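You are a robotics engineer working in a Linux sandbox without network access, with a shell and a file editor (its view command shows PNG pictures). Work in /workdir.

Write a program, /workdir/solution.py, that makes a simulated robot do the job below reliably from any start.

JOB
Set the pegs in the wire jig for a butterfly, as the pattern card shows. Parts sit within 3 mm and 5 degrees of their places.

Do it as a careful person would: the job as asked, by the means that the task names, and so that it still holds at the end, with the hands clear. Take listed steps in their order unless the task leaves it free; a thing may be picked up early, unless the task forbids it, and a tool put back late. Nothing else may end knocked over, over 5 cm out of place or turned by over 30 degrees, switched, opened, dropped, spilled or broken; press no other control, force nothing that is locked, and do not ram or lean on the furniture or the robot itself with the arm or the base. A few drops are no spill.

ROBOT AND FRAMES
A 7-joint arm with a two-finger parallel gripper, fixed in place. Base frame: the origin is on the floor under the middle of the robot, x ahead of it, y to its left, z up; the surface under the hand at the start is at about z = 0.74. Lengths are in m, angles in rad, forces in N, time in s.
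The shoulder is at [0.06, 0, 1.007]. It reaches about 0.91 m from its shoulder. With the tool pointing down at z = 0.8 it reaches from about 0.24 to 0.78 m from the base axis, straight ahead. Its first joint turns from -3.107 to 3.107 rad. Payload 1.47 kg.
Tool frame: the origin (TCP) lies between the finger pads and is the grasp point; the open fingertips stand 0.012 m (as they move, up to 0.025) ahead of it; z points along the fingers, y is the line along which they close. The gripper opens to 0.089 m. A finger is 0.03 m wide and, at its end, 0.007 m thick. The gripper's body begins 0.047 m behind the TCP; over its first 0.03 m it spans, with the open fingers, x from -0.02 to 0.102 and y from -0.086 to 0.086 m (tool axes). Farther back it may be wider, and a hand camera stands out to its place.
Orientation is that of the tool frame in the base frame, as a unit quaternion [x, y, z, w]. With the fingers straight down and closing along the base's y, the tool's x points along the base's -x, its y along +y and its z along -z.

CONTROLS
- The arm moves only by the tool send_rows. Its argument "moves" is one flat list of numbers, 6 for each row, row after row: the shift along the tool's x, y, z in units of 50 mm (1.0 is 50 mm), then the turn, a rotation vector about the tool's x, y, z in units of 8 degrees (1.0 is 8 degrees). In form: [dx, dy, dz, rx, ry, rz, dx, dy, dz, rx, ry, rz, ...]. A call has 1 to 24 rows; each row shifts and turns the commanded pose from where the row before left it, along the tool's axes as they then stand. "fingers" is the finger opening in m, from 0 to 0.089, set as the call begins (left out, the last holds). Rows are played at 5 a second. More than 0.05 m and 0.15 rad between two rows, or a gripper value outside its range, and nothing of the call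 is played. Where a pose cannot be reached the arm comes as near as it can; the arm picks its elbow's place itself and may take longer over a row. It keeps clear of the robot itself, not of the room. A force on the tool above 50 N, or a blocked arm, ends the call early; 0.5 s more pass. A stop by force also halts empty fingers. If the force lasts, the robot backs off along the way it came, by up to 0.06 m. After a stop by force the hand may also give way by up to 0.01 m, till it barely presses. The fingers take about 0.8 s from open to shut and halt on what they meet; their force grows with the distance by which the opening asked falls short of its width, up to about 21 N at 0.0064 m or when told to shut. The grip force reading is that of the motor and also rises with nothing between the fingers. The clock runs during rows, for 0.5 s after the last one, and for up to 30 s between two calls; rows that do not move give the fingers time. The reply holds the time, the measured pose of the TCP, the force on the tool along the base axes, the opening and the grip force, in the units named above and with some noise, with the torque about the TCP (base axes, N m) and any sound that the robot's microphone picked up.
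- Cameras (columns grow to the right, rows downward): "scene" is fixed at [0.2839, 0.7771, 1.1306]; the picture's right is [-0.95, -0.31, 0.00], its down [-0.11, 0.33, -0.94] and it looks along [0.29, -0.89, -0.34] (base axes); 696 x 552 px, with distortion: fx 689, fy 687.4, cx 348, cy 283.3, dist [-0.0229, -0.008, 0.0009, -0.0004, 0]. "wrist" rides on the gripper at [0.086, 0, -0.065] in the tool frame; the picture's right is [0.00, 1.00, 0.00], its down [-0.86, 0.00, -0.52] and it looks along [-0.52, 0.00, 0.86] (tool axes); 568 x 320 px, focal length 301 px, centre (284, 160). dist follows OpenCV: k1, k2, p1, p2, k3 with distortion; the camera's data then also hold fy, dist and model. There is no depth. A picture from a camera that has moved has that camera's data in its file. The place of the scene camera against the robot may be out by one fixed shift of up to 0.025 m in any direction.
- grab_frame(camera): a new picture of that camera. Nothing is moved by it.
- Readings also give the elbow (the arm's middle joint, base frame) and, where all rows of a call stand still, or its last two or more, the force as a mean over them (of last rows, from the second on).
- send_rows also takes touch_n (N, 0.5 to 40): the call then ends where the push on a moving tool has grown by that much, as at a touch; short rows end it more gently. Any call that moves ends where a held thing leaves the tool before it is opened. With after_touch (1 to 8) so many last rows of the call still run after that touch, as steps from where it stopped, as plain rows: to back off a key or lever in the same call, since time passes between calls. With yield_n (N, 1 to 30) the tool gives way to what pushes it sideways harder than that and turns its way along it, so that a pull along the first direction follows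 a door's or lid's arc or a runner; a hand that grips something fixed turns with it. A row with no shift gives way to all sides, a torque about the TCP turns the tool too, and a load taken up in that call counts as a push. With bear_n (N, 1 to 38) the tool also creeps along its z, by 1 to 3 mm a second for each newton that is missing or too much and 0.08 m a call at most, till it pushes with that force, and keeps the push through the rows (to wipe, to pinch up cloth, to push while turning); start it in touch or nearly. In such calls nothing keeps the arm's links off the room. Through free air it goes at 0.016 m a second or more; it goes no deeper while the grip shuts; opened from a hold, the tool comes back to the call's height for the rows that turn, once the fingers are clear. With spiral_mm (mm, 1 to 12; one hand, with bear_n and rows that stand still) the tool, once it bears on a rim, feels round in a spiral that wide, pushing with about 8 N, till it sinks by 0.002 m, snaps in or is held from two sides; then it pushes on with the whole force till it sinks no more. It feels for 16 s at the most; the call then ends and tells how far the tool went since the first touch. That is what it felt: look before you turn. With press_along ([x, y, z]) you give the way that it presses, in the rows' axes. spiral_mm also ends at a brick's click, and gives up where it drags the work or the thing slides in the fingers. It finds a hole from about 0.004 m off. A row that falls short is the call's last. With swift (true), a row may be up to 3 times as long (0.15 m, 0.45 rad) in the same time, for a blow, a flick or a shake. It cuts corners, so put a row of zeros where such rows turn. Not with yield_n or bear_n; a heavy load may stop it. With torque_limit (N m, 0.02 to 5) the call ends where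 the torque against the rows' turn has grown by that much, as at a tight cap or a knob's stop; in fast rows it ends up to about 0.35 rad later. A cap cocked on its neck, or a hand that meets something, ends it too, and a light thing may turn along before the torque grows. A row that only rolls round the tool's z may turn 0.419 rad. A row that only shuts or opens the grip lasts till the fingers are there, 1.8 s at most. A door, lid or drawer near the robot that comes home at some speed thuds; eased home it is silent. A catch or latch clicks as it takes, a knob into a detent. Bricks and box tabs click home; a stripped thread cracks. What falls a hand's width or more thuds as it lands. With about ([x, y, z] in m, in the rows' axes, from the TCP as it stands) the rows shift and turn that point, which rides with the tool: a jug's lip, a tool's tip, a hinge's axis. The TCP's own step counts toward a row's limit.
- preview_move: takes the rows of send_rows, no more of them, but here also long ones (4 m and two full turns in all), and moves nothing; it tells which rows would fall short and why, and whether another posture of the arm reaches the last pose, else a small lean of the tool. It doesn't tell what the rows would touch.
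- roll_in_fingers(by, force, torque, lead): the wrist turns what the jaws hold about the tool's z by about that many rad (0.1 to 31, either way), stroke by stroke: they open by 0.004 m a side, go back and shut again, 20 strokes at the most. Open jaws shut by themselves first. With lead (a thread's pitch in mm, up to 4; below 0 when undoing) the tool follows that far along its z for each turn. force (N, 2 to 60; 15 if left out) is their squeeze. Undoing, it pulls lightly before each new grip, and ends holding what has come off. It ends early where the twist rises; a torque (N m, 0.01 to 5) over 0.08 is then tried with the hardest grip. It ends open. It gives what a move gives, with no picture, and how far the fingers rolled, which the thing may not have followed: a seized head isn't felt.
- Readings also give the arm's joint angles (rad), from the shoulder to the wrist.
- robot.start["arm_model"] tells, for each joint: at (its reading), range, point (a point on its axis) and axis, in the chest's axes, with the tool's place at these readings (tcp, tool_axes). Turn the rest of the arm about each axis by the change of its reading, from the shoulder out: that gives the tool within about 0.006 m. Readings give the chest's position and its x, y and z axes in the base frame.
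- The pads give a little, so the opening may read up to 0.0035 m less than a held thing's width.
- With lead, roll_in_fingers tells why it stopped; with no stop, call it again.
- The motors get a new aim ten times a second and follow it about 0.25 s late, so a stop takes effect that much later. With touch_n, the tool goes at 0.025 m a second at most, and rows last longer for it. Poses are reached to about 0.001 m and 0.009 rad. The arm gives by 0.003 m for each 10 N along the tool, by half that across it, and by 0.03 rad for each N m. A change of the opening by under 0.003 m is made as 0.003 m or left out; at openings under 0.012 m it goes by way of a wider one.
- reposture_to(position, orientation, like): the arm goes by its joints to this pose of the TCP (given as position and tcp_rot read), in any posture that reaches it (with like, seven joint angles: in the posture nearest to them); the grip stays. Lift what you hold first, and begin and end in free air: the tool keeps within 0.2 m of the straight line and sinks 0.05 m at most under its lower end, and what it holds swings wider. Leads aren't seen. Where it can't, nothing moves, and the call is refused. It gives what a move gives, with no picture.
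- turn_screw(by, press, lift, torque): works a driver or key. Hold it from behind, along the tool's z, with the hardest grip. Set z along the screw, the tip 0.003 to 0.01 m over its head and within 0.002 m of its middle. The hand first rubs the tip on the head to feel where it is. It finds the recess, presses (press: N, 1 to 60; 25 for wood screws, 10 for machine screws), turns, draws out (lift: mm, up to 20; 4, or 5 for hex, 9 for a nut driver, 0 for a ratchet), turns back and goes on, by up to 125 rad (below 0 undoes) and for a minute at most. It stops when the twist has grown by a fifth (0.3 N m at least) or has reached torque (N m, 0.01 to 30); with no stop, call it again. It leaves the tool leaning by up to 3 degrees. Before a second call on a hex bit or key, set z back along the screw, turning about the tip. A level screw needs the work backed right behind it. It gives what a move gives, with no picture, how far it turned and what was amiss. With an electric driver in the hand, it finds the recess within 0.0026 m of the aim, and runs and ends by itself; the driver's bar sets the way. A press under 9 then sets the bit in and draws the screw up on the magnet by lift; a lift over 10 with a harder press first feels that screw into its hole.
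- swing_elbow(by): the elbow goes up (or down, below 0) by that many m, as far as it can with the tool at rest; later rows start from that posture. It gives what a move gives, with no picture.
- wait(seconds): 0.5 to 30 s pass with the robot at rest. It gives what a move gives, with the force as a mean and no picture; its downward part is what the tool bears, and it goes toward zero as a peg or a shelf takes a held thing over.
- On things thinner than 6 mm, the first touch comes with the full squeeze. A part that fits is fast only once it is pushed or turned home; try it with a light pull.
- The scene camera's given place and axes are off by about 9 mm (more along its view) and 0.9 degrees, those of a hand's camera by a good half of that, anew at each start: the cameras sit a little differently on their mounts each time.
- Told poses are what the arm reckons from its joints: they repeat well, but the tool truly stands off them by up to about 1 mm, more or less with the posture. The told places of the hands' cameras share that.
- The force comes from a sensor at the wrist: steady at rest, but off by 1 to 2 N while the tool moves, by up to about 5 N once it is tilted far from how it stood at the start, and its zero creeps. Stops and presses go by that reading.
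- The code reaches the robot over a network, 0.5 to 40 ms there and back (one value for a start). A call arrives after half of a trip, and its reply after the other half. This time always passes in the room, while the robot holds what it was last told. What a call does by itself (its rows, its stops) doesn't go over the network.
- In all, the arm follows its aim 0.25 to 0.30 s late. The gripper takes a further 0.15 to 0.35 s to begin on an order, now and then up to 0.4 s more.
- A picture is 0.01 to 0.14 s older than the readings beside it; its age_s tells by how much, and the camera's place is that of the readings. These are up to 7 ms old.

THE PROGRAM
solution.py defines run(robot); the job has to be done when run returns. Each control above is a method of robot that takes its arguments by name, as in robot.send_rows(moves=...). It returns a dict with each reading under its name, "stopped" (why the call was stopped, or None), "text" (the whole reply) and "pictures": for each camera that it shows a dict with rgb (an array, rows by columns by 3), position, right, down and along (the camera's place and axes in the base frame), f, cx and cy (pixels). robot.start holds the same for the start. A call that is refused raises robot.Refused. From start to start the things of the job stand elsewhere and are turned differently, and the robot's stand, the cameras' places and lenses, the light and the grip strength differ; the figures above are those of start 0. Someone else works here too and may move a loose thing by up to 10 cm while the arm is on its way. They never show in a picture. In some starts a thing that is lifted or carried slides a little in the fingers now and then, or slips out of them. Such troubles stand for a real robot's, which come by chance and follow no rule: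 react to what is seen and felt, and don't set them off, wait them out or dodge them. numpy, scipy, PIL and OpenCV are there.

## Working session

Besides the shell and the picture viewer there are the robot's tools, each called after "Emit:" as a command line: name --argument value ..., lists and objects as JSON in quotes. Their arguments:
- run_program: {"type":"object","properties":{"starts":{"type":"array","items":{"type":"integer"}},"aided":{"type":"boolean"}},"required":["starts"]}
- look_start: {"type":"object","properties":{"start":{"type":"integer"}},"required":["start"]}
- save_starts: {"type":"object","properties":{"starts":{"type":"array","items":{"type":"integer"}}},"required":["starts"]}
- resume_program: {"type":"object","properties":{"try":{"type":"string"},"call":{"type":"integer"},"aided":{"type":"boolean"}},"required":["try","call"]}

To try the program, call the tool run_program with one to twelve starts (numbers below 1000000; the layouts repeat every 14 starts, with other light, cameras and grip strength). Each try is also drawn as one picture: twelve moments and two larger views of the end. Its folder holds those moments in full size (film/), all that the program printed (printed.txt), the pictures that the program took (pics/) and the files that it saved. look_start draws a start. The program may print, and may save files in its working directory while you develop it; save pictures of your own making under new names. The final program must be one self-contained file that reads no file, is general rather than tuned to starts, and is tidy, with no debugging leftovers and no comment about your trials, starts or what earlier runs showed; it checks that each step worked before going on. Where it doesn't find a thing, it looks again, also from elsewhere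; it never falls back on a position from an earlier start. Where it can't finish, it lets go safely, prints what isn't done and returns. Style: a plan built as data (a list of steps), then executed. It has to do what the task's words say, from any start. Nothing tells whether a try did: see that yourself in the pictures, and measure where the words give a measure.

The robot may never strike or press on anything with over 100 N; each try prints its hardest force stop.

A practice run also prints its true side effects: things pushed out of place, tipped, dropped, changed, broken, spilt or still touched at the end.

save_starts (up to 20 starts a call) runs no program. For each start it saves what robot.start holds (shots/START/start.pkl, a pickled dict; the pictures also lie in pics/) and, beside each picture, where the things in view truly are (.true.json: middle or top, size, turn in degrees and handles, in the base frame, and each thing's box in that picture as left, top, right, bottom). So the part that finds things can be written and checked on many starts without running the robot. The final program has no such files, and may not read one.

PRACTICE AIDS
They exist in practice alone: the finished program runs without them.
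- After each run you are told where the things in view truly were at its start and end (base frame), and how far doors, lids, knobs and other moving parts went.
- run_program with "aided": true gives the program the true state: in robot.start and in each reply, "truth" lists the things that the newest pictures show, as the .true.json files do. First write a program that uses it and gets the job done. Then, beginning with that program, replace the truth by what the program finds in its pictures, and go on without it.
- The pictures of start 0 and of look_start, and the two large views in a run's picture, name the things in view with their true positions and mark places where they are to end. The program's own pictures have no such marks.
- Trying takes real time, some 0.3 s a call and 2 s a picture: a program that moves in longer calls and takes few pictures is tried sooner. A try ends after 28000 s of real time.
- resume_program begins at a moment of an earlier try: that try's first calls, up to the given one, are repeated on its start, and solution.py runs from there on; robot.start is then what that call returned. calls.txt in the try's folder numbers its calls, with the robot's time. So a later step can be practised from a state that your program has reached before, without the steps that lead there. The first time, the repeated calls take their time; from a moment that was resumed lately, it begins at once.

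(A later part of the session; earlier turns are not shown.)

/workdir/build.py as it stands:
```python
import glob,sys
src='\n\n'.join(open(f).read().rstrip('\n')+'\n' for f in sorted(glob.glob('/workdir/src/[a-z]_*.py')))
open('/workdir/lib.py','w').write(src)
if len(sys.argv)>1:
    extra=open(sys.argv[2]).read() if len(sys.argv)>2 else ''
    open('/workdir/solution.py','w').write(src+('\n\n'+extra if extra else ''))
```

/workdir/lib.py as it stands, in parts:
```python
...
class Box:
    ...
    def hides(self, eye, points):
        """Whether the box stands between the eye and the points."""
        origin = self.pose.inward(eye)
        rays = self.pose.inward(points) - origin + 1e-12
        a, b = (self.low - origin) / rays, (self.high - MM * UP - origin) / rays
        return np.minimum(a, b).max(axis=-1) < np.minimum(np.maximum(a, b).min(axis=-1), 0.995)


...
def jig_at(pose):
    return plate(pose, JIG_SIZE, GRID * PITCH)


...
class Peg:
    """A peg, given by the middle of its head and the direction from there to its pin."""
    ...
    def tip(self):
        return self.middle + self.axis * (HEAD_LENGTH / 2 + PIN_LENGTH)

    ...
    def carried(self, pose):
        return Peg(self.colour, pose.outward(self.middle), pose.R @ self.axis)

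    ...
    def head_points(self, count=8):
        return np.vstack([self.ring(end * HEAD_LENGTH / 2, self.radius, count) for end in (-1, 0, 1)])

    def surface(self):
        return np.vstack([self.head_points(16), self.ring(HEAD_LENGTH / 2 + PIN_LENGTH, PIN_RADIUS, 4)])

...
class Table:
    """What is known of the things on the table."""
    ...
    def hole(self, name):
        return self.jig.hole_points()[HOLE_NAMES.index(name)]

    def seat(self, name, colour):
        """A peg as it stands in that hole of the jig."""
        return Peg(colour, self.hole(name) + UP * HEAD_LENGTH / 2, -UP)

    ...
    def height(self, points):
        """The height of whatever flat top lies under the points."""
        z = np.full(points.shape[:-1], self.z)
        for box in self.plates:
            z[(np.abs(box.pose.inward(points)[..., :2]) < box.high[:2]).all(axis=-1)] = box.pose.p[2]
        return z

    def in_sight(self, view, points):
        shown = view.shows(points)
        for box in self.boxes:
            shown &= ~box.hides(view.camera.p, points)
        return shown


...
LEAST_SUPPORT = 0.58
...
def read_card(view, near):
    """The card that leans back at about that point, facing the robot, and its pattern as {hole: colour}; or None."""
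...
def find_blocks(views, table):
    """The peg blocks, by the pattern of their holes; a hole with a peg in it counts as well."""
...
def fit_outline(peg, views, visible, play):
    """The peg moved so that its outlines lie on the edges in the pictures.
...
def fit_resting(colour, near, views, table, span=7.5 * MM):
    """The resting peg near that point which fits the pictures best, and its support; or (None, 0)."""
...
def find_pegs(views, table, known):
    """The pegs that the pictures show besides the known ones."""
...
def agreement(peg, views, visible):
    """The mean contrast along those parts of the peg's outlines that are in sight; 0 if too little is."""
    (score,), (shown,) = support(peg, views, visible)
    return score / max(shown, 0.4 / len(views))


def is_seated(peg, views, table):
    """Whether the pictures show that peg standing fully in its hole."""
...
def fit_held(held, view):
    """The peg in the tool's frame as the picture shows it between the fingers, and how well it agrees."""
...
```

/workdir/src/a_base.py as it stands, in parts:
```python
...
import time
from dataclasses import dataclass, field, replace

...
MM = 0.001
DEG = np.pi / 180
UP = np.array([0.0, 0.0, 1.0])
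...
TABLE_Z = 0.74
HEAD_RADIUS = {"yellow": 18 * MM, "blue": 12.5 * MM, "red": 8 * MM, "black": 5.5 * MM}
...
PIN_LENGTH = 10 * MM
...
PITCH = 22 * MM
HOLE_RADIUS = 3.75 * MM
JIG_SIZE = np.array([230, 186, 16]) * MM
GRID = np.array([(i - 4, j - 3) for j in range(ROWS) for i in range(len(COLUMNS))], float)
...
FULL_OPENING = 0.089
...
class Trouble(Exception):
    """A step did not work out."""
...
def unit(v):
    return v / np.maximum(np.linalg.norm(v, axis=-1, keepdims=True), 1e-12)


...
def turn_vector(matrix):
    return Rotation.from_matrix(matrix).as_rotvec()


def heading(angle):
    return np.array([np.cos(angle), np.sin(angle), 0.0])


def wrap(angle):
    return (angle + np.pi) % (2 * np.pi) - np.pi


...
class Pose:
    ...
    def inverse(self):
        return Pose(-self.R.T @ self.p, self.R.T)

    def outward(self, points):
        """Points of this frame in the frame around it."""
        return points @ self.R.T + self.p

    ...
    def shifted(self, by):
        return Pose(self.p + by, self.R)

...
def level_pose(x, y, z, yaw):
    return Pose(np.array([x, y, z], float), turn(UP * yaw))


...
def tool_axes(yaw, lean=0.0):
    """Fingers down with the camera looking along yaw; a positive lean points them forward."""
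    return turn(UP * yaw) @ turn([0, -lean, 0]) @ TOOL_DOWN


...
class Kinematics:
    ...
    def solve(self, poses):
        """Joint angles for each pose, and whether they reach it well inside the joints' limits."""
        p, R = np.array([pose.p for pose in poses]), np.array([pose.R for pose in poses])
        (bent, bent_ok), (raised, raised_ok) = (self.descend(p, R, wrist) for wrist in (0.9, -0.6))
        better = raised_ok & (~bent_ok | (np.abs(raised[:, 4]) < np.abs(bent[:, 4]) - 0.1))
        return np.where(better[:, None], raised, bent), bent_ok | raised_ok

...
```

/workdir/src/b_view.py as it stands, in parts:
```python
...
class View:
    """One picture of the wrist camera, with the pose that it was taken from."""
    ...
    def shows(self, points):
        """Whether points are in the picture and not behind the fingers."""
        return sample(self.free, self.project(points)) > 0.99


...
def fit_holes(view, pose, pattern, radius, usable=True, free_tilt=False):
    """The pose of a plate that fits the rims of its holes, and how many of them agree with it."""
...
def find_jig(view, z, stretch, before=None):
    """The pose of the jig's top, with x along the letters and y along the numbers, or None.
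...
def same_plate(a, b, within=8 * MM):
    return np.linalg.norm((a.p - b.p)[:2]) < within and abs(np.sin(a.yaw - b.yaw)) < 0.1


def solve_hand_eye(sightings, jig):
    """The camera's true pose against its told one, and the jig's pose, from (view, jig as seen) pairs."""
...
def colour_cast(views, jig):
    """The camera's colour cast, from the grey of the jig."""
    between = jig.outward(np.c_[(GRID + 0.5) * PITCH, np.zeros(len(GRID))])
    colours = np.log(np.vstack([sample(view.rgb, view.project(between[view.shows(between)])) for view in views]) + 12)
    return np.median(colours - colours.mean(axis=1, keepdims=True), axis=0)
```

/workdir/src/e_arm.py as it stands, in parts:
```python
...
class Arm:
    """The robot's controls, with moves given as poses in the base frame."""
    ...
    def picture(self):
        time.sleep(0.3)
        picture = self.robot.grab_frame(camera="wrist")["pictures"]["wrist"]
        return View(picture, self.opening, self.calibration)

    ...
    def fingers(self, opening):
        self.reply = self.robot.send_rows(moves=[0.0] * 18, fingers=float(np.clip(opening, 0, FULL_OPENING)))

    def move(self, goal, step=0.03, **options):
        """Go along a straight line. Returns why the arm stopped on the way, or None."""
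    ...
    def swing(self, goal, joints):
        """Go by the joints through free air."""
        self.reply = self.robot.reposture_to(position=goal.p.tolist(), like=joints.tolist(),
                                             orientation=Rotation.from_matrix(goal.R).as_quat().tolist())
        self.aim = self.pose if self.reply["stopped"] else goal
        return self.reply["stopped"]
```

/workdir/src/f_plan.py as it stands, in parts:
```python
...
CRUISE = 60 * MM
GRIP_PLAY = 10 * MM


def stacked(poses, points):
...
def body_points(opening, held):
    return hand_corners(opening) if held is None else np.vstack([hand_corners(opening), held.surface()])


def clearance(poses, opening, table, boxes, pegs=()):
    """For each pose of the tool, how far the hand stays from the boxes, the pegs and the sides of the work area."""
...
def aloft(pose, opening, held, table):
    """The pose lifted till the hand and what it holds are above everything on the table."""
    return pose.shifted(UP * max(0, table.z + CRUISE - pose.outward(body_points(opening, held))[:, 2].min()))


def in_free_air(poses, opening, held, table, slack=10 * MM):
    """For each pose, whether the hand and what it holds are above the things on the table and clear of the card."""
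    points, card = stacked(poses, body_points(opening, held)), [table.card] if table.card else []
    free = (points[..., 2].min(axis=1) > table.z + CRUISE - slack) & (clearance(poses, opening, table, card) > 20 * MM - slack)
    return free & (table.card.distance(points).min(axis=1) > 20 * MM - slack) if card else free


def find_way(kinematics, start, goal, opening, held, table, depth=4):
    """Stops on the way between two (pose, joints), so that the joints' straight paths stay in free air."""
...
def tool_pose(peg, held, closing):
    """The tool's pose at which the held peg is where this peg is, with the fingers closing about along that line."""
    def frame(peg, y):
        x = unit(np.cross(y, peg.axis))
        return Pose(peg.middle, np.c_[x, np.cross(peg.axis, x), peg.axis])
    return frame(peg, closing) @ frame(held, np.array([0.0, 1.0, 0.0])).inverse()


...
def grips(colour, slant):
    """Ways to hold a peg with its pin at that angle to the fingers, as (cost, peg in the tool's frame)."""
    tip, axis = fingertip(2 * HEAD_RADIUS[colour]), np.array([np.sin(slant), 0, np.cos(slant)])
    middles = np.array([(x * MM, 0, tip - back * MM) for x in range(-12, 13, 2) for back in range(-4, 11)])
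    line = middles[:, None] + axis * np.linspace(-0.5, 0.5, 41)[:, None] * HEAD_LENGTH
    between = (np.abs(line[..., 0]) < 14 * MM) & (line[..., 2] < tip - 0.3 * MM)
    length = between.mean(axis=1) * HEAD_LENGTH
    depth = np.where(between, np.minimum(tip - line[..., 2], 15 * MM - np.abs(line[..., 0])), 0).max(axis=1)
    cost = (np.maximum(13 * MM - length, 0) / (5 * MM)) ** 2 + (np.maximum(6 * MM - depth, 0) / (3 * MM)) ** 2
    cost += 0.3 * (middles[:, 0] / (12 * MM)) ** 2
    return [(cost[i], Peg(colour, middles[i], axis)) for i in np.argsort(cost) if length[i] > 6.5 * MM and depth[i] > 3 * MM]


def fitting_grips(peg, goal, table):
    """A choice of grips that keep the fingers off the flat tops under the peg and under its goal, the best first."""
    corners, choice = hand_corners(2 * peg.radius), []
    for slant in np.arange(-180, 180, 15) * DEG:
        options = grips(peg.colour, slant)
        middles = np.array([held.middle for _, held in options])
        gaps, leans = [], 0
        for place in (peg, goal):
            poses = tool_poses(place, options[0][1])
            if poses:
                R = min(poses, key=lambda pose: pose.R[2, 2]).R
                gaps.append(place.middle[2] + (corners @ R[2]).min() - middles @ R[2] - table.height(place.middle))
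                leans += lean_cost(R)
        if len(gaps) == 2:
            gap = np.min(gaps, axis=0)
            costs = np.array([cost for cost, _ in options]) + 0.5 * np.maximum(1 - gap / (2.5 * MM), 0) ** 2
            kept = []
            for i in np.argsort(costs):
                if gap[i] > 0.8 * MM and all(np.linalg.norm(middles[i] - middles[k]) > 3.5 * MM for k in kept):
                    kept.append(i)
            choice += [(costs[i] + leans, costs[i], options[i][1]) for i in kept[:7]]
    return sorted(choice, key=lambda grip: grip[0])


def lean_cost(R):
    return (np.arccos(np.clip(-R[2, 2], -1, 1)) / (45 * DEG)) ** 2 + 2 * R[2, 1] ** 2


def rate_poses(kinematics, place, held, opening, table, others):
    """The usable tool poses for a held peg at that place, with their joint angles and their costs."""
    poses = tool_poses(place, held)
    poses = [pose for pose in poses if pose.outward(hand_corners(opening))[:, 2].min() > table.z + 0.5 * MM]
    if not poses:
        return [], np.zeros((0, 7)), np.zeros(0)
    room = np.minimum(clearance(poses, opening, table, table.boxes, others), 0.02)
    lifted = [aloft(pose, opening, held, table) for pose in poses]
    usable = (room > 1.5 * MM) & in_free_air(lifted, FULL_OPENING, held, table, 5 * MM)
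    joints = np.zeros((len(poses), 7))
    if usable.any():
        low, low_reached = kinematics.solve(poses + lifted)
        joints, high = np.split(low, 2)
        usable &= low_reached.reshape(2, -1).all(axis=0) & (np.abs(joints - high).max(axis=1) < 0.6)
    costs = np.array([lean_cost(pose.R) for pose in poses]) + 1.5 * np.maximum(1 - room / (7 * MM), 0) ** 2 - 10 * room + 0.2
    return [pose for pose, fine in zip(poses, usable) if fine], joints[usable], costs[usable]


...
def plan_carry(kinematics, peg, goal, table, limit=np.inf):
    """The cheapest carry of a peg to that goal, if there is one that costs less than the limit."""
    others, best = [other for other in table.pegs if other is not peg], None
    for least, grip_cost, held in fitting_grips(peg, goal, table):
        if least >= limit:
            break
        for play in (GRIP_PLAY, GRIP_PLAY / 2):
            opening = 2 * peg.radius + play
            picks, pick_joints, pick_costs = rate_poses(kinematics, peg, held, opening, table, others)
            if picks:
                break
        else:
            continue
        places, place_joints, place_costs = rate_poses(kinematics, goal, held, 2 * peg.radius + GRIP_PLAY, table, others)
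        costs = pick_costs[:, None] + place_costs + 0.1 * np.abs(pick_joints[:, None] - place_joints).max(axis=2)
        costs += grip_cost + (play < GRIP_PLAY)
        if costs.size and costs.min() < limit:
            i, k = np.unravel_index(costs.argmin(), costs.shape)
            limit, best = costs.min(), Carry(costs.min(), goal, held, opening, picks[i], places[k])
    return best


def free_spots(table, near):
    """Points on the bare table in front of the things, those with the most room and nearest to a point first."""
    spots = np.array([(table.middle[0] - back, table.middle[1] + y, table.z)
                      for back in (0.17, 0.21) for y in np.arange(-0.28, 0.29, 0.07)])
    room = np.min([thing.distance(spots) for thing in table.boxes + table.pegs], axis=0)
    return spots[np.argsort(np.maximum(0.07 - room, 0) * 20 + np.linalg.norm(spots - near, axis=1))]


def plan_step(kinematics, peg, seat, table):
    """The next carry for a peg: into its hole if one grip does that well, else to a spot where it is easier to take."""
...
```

```bash
cd /workdir; python3 - <<'E'
s=open('/workdir/src/f_plan.py').read()
s=s.replace("        for place in (peg, goal):\n","        for place, weight in ((peg, 1), (goal, PLACING_WEIGHT)):\n").replace("leans += lean_cost(R)","leans += weight * lean_cost(R)")
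s=s.replace("GRIP_PLAY = 10 * MM\n","GRIP_PLAY = 10 * MM\nPLACING_WEIGHT = 2\n")
s=s.replace("        if least >= limit:\n","        if least > limit - 0.45:\n")
s=s.replace("costs = pick_costs[:, None] + place_costs + 0.1","costs = pick_costs[:, None] + PLACING_WEIGHT * place_costs + 0.1")
s=s.replace("cost += 0.3 * (middles[:, 0] / (12 * MM)) ** 2","cost += 0.4 * np.abs(middles[:, 0]) / (12 * MM)")
s=s.replace("- 10 * room + 0.2","+ 0.2 * (1 - room / 0.02)")
open('/workdir/src/f_plan.py','w').write(s)
E
cat > src/g_job.py <<'E'
# ---------------------------------------------------------------- the job

VIEW_YAWS, VIEW_LEANS = (angles.ravel() * DEG for angles in np.meshgrid(np.arange(-180, 180, 15), np.arange(-60, 41, 10)))

# Views as (x, y, z of the target from the jig's middle, distance, heading in degrees, degrees from straight down).
SEARCH_VIEWS = [(0, 0, 0, 0.42, -15, 30), (0, 0.15, 0, 0.42, -15, 30), (0, -0.15, 0, 0.42, -15, 30),
                (0.08, 0.05, 0, 0.40, 15, 40), (-0.12, 0, 0, 0.36, -15, 20)]
CARD_VIEWS = [(0.22, y, z, distance, -15, 66) for distance, z in ((0.47, 0.11), (0.55, 0.14)) for y in (0.04, 0.14, -0.08)]
CALIBRATION_VIEWS = [(0, 0, 0, 0.26, -15, 30), (0, 0, 0, 0.19, -15, 55), (0, 0, 0, 0.20, -90, 20), (0, 0, 0, 0.17, -135, 30),
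                     (0, 0, 0, 0.21, 180, -15), (0, 0, 0, 0.20, 180, 10), (0, 0, 0, 0.21, 90, 30), (0, 0, 0, 0.17, 30, 30)]
JIG_VIEWS = [(0, 0, 0, 0.27, 180, 0), (-0.03, 0, 0, 0.25, -15, 30), (0, 0, 0, 0.24, 90, 30), (0, 0, 0, 0.24, -90, 30)]
BLOCK_VIEWS = [(x, side * y, 0, distance, yaw * (side if abs(yaw) == 90 else 1), pitch) for side in (1, -1)
               for x, y, distance, yaw, pitch in ((0, 0.26, 0.28, -15, 30), (0, 0.23, 0.26, 90, 25), (0, 0.27, 0.28, 180, 0),
                                                  (0.03, 0.26, 0.25, 180, 25), (0, 0.31, 0.26, -90, 25))]
WIDER_VIEWS = [(x, y, 0, 0.28, yaw, pitch) for x in (-0.17, 0.13) for y in (-0.38, -0.14, 0.14, 0.38)
               for yaw, pitch in ((180, 0), (-90 * np.sign(y), 25))]


@dataclass
class Step:
    """Set a peg of this colour in this hole."""
    hole: str
    colour: str


class Job:
    def __init__(self, robot):
        self.arm = Arm(robot)
        self.table = Table(middle=np.array([0.60, 0.03, TABLE_Z + JIG_SIZE[2]]))
        self.pattern = {}
        self.held = None

    # ------------------------------------------------------------ getting about

    def rise(self):
        self.arm.move(aloft(self.arm.aim, self.arm.opening, self.held, self.table))

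    def travel(self, goal):
        """Go through free air to a pose in free air."""
        arm = self.arm
        if not in_free_air([arm.aim], arm.opening, self.held, self.table, 4 * MM)[0]:
            self.rise()
        joints = arm.kinematics.solve([goal])[0][0]
        for stop in find_way(arm.kinematics, (arm.aim, arm.joints), (goal, joints), arm.opening, self.held, self.table):
            if stopped := arm.swing(*stop):
                raise Trouble(f"the arm was stopped on its way ({stopped})")

    def look(self, target, distance, cost):
        """A picture of the target from that far. cost(rays, yaws) rates the ways of looking at it."""
        mount = self.arm.calibration.mount
        axes = np.array([tool_axes(yaw, lean) for yaw, lean in zip(VIEW_YAWS, VIEW_LEANS)])
        rays = axes @ mount.R @ unit(np.array([0, -0.12, 1]))
        order = np.argsort(cost(rays, VIEW_YAWS))
        for some in np.array_split(order, 6):
            poses = [aloft(Pose(target - distance * rays[i] - axes[i] @ mount.p, axes[i]), self.arm.opening, self.held, self.table)
                     for i in some]
            usable = self.arm.kinematics.solve(poses)[1] & in_free_air(poses, self.arm.opening, self.held, self.table, 1 * MM)
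            if usable.any():
                self.travel(poses[usable.argmax()])
                return self.arm.picture()
        raise Trouble("the camera can't be brought to look there")

    def look_from(self, origin, x, y, z, distance, yaw, pitch):
        wanted = heading(yaw * DEG) * np.sin(pitch * DEG) - UP * np.cos(pitch * DEG)
        return self.look(origin + [x, y, z], distance,
                         lambda rays, yaws: np.linalg.norm(rays - wanted, axis=1) + 0.12 * np.abs(wrap(yaws - yaw * DEG)))

    # ------------------------------------------------------------ finding things

    def search_jig(self, stretch):
        """Look for the jig from high up. Returns the picture that shows it."""
        for spec in SEARCH_VIEWS:
            view = self.look_from(self.table.middle, *spec)
            pose = find_jig(view, self.table.z + JIG_SIZE[2], stretch)
            if pose:
                self.table.jig = jig_at(fit_holes(view, pose, GRID * PITCH, HOLE_RADIUS)[0])
                return view
        raise Trouble("the jig wasn't found")

    def search_card(self):
        """Find the card and read it. Returns the picture that shows it."""
        for spec in CARD_VIEWS:
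            view = self.look_from(self.table.middle, *spec)
            reading = read_card(view, self.table.middle + [0.24, 0, 0.11])
            if reading and reading[1]:
                self.table.card, self.pattern = reading
                return view
        raise Trouble("the pattern card couldn't be read")

    def get_bearings(self):
        """Find the jig and the card, and calibrate the camera on the jig's holes."""
        table, calibration = self.table, self.arm.calibration
        self.arm.fingers(FULL_OPENING)
        self.search_jig(0.15)
        table.middle = table.jig.pose.p.copy()
        card_view, card_camera = (view := self.search_card()), view.camera
        sightings = []
        for spec in CALIBRATION_VIEWS:
            view = self.look_from(table.jig.pose.p, *spec)
            pose = find_jig(view, table.jig.pose.p[2], 0.15, table.jig.pose)
            if pose:
                pose, agreeing = fit_holes(view, pose, GRID * PITCH, HOLE_RADIUS, free_tilt=True)
                if agreeing >= 15 and (not sightings or same_plate(pose, table.jig.pose, 0.02)):
                    sightings.append((view, pose))
                    calibration.correction, pose, _ = solve_hand_eye(sightings, pose)
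                    table.jig = jig_at(pose)
        if len(sightings) < 5:
            raise Trouble("the camera couldn't be calibrated on the jig")
        calibration.cast = colour_cast([view for view, _ in sightings], table.jig.pose)
        table.z, table.middle = table.jig.pose.p[2] - JIG_SIZE[2], table.jig.pose.p.copy()
        table.card.pose = card_view.told @ calibration.correction @ card_camera.inverse() @ table.card.pose

    def track_jig(self, view):
        """Follow the jig in a picture. Returns whether it was there."""
        table = self.table
        pose, agreeing = fit_holes(view, table.jig.pose, GRID * PITCH, HOLE_RADIUS, free_tilt=True)
        if agreeing < 8 or not same_plate(pose, table.jig.pose, 4 * MM):
            return False
        table.jig = jig_at(level_pose(*pose.p, pose.yaw))
        return True

    def check_jig(self):
        """Find the jig and see which pegs of the pattern stand in it. Returns the pictures."""
        table = self.table
        view = self.look_from(table.jig.pose.p, *JIG_VIEWS[0])
        pose = find_jig(view, table.z + JIG_SIZE[2], 0.02, table.jig.pose)
        if pose:
            table.jig = jig_at(pose)
        else:
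            view = self.search_jig(0.02)
        views = [self.look_from(table.jig.pose.p, *spec) for spec in JIG_VIEWS[1:]] + [view]
        if not any(self.track_jig(view) for view in views):
            raise Trouble("the jig has moved")
        table.seated = {hole: colour for hole, colour in self.pattern.items() if is_seated(table.seat(hole, colour), views, table)}
        return views

    def survey(self):
        """Look over the table till all the pegs that the pattern needs are accounted for."""
        table = self.table
        self.arm.fingers(FULL_OPENING)
        table.loose, views = [], self.check_jig()
        for specs in (BLOCK_VIEWS, WIDER_VIEWS):
            if not Counter(self.pattern.values()) - Counter(peg.colour for peg in table.pegs):
                return
            views += [self.look_from(table.middle, *spec) for spec in specs]
            table.blocks = find_blocks(views, table)
            table.loose += find_pegs(views, table, table.pegs)

    def inspect(self, peg):
        """Look closely at a loose peg from two sides. Returns the peg as it is, and the pictures."""
        table, views = self.table, []

        def cost(rays, yaws):
            eyes = peg.middle - 0.15 * rays
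            hidden = np.array([max(box.hides(eye, peg.surface()).mean() for box in table.boxes) for eye in eyes])
            apart = [np.linalg.norm(rays - unit(peg.middle - view.camera.p), axis=1) for view in views]
            return (3 * hidden + np.abs(rays[:, 2] + np.cos(36 * DEG)) * 3 + 0.05 * np.abs(wrap(yaws - self.arm.aim.yaw - np.pi))
                    + sum(3 * np.maximum(0.85 - gap, 0) for gap in apart))
        for _ in range(2):
            views.append(self.look(peg.middle, 0.15, cost))
        seen, score = fit_resting(peg.colour, peg.middle, views, table, 9 * MM)
        if score < LEAST_SUPPORT:
            raise Trouble(f"a {peg.colour} peg isn't where it was")
        table.loose[table.loose.index(peg)] = seen
        return seen, views

    # ------------------------------------------------------------ handling pegs

    def check_hold(self):
        if abs(self.arm.opening - 2 * self.held.radius + 0.5 * MM) > 2.5 * MM:
            colour, self.held = self.held.colour, None
            raise Trouble(f"the {colour} peg isn't between the fingers")

    def pick(self, peg, carry, views):
        arm, table = self.arm, self.table
        self.travel(aloft(carry.pick, FULL_OPENING, None, table))
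        view = arm.picture()
        seen = fit_outline(peg, [view], table.in_sight, np.eye(6, 3) * [1.5 * MM, 1.5 * MM, 0.4 * MM])
        if table.in_sight(view, peg.head_points()).mean() > 0.5 and agreement(seen, [view], table.in_sight) < 0.4:
            raise Trouble(f"the {peg.colour} peg has moved")
        goal = carry.pick.shifted(seen.middle - peg.middle)
        arm.fingers(carry.opening)
        arm.move(goal.shifted(arm.aim.p[2] * UP - goal.p[2] * UP))
        if arm.move(goal, touch_n=2.5):
            if arm.pose.p[2] > goal.p[2] + 2.5 * MM:
                raise Trouble(f"the fingers met something on the way to the {peg.colour} peg")
            arm.move(arm.aim.shifted(0.7 * MM * UP))
        arm.fingers(0)
        held = seen.carried(arm.pose.inverse())
        self.held = Peg(peg.colour, held.middle * [1, 0, 1], unit(held.axis * [1, 0, 1]))
        table.loose.remove(peg)
        self.check_hold()
        self.rise()
        self.check_hold()

    def see_held(self, view):
        """Bring the place of the peg in the fingers up to date."""
        self.check_hold()
        seen, score = fit_held(self.held, view)
        if score > 0.4:
            self.held = seen

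    def pose_for(self, goal, carry):
        return tool_pose(goal, self.held, carry.place.R[:, 1])

    def let_go(self):
        radius, self.held = self.held.radius, None
        self.arm.fingers(2 * radius + GRIP_PLAY)
        self.rise()
        self.arm.fingers(FULL_OPENING)

    def hover(self, goal, carry):
        """Carry the peg to above its goal. Returns the picture from there."""
        self.travel(aloft(self.pose_for(goal, carry), self.arm.opening, self.held, self.table))
        self.check_hold()
        view = self.arm.picture()
        self.see_held(view)
        return view

    def check_room(self, pose):
        if clearance([pose], self.arm.opening + GRIP_PLAY, self.table, self.table.boxes, self.table.pegs)[0] < -1.5 * MM:
            raise Trouble(f"the {self.held.colour} peg has slid too far in the fingers")

    def lower(self, pose, lift, further):
        """Come down from above on a pose, and on past it till something is touched."""
        arm = self.arm
        arm.move(aloft(pose, arm.opening, self.held, self.table))
        if not arm.move(pose.shifted(lift * UP), touch_n=3):
            arm.move(pose.shifted(-further * UP), step=4 * MM, touch_n=2.5)
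        self.check_hold()

    def set_down(self, carry):
        self.hover(carry.goal, carry)
        pose = self.pose_for(carry.goal, carry)
        self.check_room(pose)
        self.lower(pose, 5 * MM, 4 * MM)
        self.table.loose.append(self.held.carried(self.arm.pose))
        self.let_go()

    def insert(self, step, carry):
        arm, table = self.arm, self.table

        def depth():
            return table.hole(step.hole)[2] - self.held.carried(arm.pose).tip[2]
        view = self.hover(table.seat(step.hole, step.colour), carry)
        for attempt in range(3):
            if not self.track_jig(view):
                raise Trouble("the jig has moved")
            pose = self.pose_for(table.seat(step.hole, step.colour), carry)
            self.check_room(pose.shifted(3 * MM * UP))
            self.lower(pose, PIN_LENGTH + 4 * MM, 3 * MM)
            if depth() < 6.5 * MM:
                arm.feel_for_hole()
                self.check_hold()
            if depth() > 6.5 * MM:
                break
            self.rise()
            view = arm.picture()
            self.see_held(view)
        else:
            raise Trouble(f"the {step.colour} peg didn't go into {step.hole}")
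        self.let_go()
        view = arm.picture()
        if not (self.track_jig(view) and is_seated(table.seat(step.hole, step.colour), [view], table)):
            raise Trouble(f"the {step.colour} peg isn't seen to stand in {step.hole}")
        table.seated[step.hole] = step.colour

    def do(self, step):
        """Bring a peg of the step's colour into its hole, by way of the bare table if one grip can't do it."""
        table = self.table
        candidates = [peg for peg in table.loose if peg.colour == step.colour]
        if not candidates:
            raise Trouble(f"no {step.colour} peg was found for {step.hole}")
        peg = min(candidates, key=lambda peg: peg.tilt)
        for _ in range(4):
            peg, views = self.inspect(peg)
            carry = plan_step(self.arm.kinematics, peg, table.seat(step.hole, step.colour), table)
            if not carry:
                break
            self.pick(peg, carry, views)
            if table.height(carry.goal.middle) > table.z:
                return self.insert(step, carry)
            self.set_down(carry)
            peg = table.loose[-1]
        raise Trouble(f"there is no way to bring the {step.colour} peg to {step.hole}")

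    def make_plan(self):
        """The steps that are still to do; those that can take a standing peg come first."""
        tilts = {colour: sorted(peg.tilt for peg in self.table.loose if peg.colour == colour) for colour in HEAD_RADIUS}
        steps = [Step(hole, colour) for hole, colour in self.pattern.items() if hole not in self.table.seated]
        return sorted(steps, key=lambda step: round(tilts[step.colour].pop(0), 1) if tilts[step.colour] else np.inf)

    def put_aside(self):
        """Free the hand: what it holds goes down on the bare table."""
        if self.held:
            self.rise()
            spot = free_spots(self.table, self.arm.aim.p)[0]
            pose = self.arm.aim.shifted((spot - self.held.carried(self.arm.aim).middle) * [1, 1, 0])
            self.travel(pose)
            lowest = pose.outward(body_points(self.arm.opening, self.held))[:, 2].min()
            self.arm.move(pose.shifted((self.table.z - 8 * MM - lowest) * UP), touch_n=2.5)
            self.let_go()
        self.rise()


def run(robot):
    job = Job(robot)
    for attempt in range(12):
        try:
            job.put_aside()
            if not job.pattern or attempt == 0:
                job.get_bearings()
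            job.survey()
            plan = job.make_plan()
            if not plan:
                print("All pegs stand in the jig as the card shows.")
                return
            for step in plan:
                job.do(step)
        except (Trouble, robot.Refused) as trouble:
            print(f"Trouble: {trouble}")
    print("Not done:", [hole for hole in job.pattern if hole not in job.table.seated])
E
python3 - <<'E'
s=open('/workdir/src/a_base.py').read()
s=s.replace("from dataclasses","from collections import Counter\nfrom dataclasses")
open('/workdir/src/a_base.py','w').write(s)
s=open('/workdir/src/e_arm.py').read()
s+='''
    def feel_for_hole(self):
        """Press straight down and feel round in a small spiral till the tool sinks."""
        self.reply = self.robot.send_rows(moves=[0.0] * 12, bear_n=4, spiral_mm=4, press_along=(-self.aim.R[2]).tolist())
        self.aim = Pose(self.pose.p, self.aim.R)
'''
open('/workdir/src/e_arm.py','w').write(s)
E
cat > x_dev.py <<'E'
# ---- development instrumentation
import pickle,traceback
np.set_printoptions(suppress=True,linewidth=200,precision=1)
LOG=open('log.txt','w'); DEV=dict(shots=[],truth=[],t0=time.time(),job=None,events=[])
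def log(*a):
    j=DEV['job']; print('%4.0f %4.0f #%d'%(time.time()-DEV['t0'],j.arm.reply['time'] if j else 0,len(DEV['shots'])-1),*a,file=LOG,flush=True)
def tru(peg):
    c=peg.middle+5*MM*peg.axis; T=[t for t in DEV['truth'] if t['name']==peg.colour+' jig peg']
    if not T: return ''
    t=min(T,key=lambda t:np.linalg.norm(c-t['centre'])); return 'err %s tilt %.0f/%d'%((c-t['centre'])*1000,peg.tilt/DEG,t['tilt'])
def ps(p): return '%s %s t%.0f'%(p.colour,(p.middle*1000).round(),p.tilt/DEG)
def hs(h): return 'x%.1f y%.1f z%.1f g%.1f'%(*(h.middle*1000),np.arctan2(h.axis[0],h.axis[2])/DEG)
def _picture(self):
    time.sleep(0.3); r=self.robot.grab_frame(camera='wrist'); p=r['pictures']['wrist']; DEV['truth']=r.get('truth',[])
    DEV['shots'].append(dict(pic=dict(p,rgb=None),w=self.opening,truth=DEV['truth'],held=DEV['job'].held and vars(DEV['job'].held).copy(),who=[f.name for f in traceback.extract_stack()[-6:-1]]))
    v=View(p,self.opening,self.calibration); v.index=len(DEV['shots'])-1; return v
Arm.picture=_picture
def wrapf(owner,name,after):
    f=getattr(owner,name) if owner else globals()[name]
    def g(*a,**k):
        r=f(*a,**k); after(r,*a); return r
    if owner: setattr(owner,name,g)
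    else: globals()[name]=g
def _init(r,self,robot): DEV['job']=self
wrapf(Job,'__init__',_init)
def plain(t): return dict(middle=t.middle,z=t.z,jig=(t.jig.pose.p,t.jig.pose.R),card=(t.card.pose.p,t.card.pose.R),blocks=[(b.pose.p,b.pose.R) for b in t.blocks],loose=[vars(p).copy() for p in t.loose],seated=dict(t.seated))
def event(kind,**k): DEV['events'].append(dict(kind=kind,shot=len(DEV['shots'])-1,table=plain(DEV['job'].table),**k))
def _bear(r,j):
    c=j.arm.calibration; T=[t for t in DEV['truth'] if t['name']=='wire jig']
    log('cal',c.correction.p*1000,turn_vector(c.correction.R)/DEG,'cast',c.cast*100,'jig',j.table.jig.pose.p*1000,T and T[0]['centre'])
wrapf(Job,'get_bearings',_bear)
def _survey(r,j): event('survey'); log('survey seated',len(j.table.seated),'blocks',len(j.table.blocks),'loose',[ps(p) for p in j.table.loose])
wrapf(Job,'survey',_survey)
def _insp(r,j,p): event('inspect',peg=vars(p).copy()); log('inspect',ps(r[0]),'moved',(r[0].middle-p.middle)*1000,tru(r[0]))
wrapf(Job,'inspect',_insp)
wrapf(None,'plan_step',lambda c,*a: log('  plan',c and 'c%.1f %s -> %s lean %.0f>%.0f'%(c.cost,hs(c.held),ps(c.goal),np.arccos(min(1,-c.pick.R[2,2]))/DEG,np.arccos(min(1,-c.place.R[2,2]))/DEG)))
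wrapf(Job,'pick',lambda r,j,*a: log('  picked',hs(j.held),'w',j.arm.opening))
def _fh(r,h,v): event('held',held=vars(h).copy()); log('  held',hs(r[0]),'s%.2f'%r[1],tru(r[0].carried(v.tool)),'| before',tru(h.carried(v.tool)))
wrapf(None,'fit_held',_fh)
def _low(r,j,p,*a): log('  lowered',(j.arm.pose.p-p.p)*1000,j.arm.force,bool(j.arm.reply['stopped']))
wrapf(Job,'lower',_low)
wrapf(Arm,'feel_for_hole',lambda r,a: log('  SPIRAL',a.reply.get('the tool went since the first touch'),str(a.reply['stopped'])[:70]))
wrapf(Job,'insert',lambda r,j,s,c: log('  done',s.hole,tru(j.table.seat(s.hole,s.colour))))
def _ti(self,m): Exception.__init__(self,m); log('TROUBLE',m); DEV['job'].table.card and event('trouble',text=m)
Trouble.__init__=_ti
_run=run
def run(robot):
    try: _run(robot)
    finally:
        j=DEV['job']; c=j.arm.calibration; log('end',len(j.table.seated))
        pickle.dump(dict(shots=DEV['shots'],events=DEV['events'],mount=(c.mount.p,c.mount.R),corr=(c.correction.p,c.correction.R),cast=c.cast,start={k:v for k,v in robot.start.items() if k!='pictures'}),open('data.pkl','wb'))
E
python3 build.py x x_dev.py; python3 t_plan.py 5 12
```

```text
-- 5
blu [604. 424.] t90 C2: [c0.4 g-90 x0 b8 lean0>0 o10 2.2s] [c4.1 g30 x-2 b-1 lean60>30 o10 2.7s]
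red [498. 327.] t90 J3: [c5.2 g30 x-6 b0 lean60>30 o10 2.3s]
red [508. 199.] t90 E5: [c5.2 g30 x-6 b0 lean60>30 o10 2.2s]
bla [ 513. -223.] t90 J7: [c6.5 g30 x-8 b-2 lean60>30 o10 2.2s]
blu [ 694. -292.] t180 G2: [c3.5 g120 x-6 b2 lean60>30 o10 2.3s] [c4.2 g30 x-2 b-1 lean60>30 o10 2.6s]
-- 12
yel [ 539. -149.] t90 H5: [c3.4 g30 x4 b2 lean60>30 o10 0.4s]
bla [ 639. -309.] t90 J7: [c1.0 g-90 x0 b4 lean0>0 o10 2.1s] [c6.4 g30 x-8 b-1 lean60>30 o10 2.2s]
blu [686. 497.] t180 G2: [c3.3 g120 x-6 b2 lean60>30 o10 1.6s] [c4.1 g30 x-2 b-1 lean60>30 o10 2.5s]
```

Emit:
run_program --starts '[0]' --aided true

```text
start 0: the program ran to its end; ended at 1671 s after 888 calls; force stops 0; side effects: wj blue1 is still touched; picture: runs/011_start0/film.png
truly, at the start (base frame, m): wire jig middle [0.575, 0.012, 0.748], turned -172.0 degrees; yellow jig peg middle [0.654, 0.235, 0.755], turned -58.0 degrees; yellow jig peg middle [0.613, -0.392, 0.755], turned 173.0 degrees; blue jig peg middle [0.625, -0.158, 0.755], turned -51.0 degrees; blue jig peg middle [0.545, 0.357, 0.755], turned -50.0 degrees; red jig peg middle [0.649, 0.35, 0.755], turned 117.0 degrees; red jig peg middle [0.663, -0.276, 0.755], turned 52.0 degrees; red jig peg middle [0.616, 0.18, 0.763], turned -90.0 degrees; red jig peg middle [0.518, -0.274, 0.748], turned 87.0 degrees; black jig peg middle [0.513, 0.313, 0.755], turned 140.0 degrees; black jig peg middle [0.518, -0.241, 0.755], turned -126.0 degrees; black jig peg middle [0.518, 0.223, 0.745], turned 93.0 degrees; black jig peg middle [0.518, -0.354, 0.745], turned 89.0 degrees; black jig peg middle [0.661, 0.174, 0.755], turned 23.0 degrees; black jig peg middle [0.518, -0.311, 0.755], turned -21.0 degrees; pale peg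 block middle [0.588, 0.24, 0.749], turned -90.0 degrees
truly, at the end (base frame, m): wire jig middle [0.575, 0.012, 0.748], turned -172.0 degrees; yellow jig peg middle [0.512, -0.019, 0.761], turned -83.0 degrees; yellow jig peg middle [0.643, 0.0, 0.761], turned 138.0 degrees; blue jig peg middle [0.612, 0.062, 0.761], turned -51.0 degrees; blue jig peg middle [0.408, 0.296, 0.812], turned 171.0 degrees; red jig peg middle [0.565, 0.077, 0.761], turned 78.0 degrees; red jig peg middle [0.659, 0.046, 0.761], turned 83.0 degrees; black jig peg middle [0.553, 0.009, 0.761], turned 80.0 degrees; black jig peg middle [0.606, -0.05, 0.761], turned -90.0 degrees; black jig peg middle [0.518, 0.223, 0.745], turned 93.0 degrees; black jig peg middle [0.597, 0.015, 0.761], turned 19.0 degrees; black jig peg middle [0.671, -0.041, 0.761], turned 16.0 degrees; pale peg block middle [0.588, 0.24, 0.749], turned -90.0 degrees
Trouble: the blue peg has moved
Trouble: a black peg isn't where it was
Trouble: it found no way there; nothing moved
Trouble: it found no way there; nothing moved
Trouble: it found no way there; nothing moved
Trouble: it found no way there; nothing moved
Trouble: it found no way there; nothing moved
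Trouble: it found no way there; nothing moved
Trouble: it found no way there; nothing moved
Trouble: it found no way there; nothing moved
Trouble: it found no way there; nothing moved
Trouble: it found no way there; nothing moved
Not done: ['G2', 'E5', 'F7', 'J7']
```

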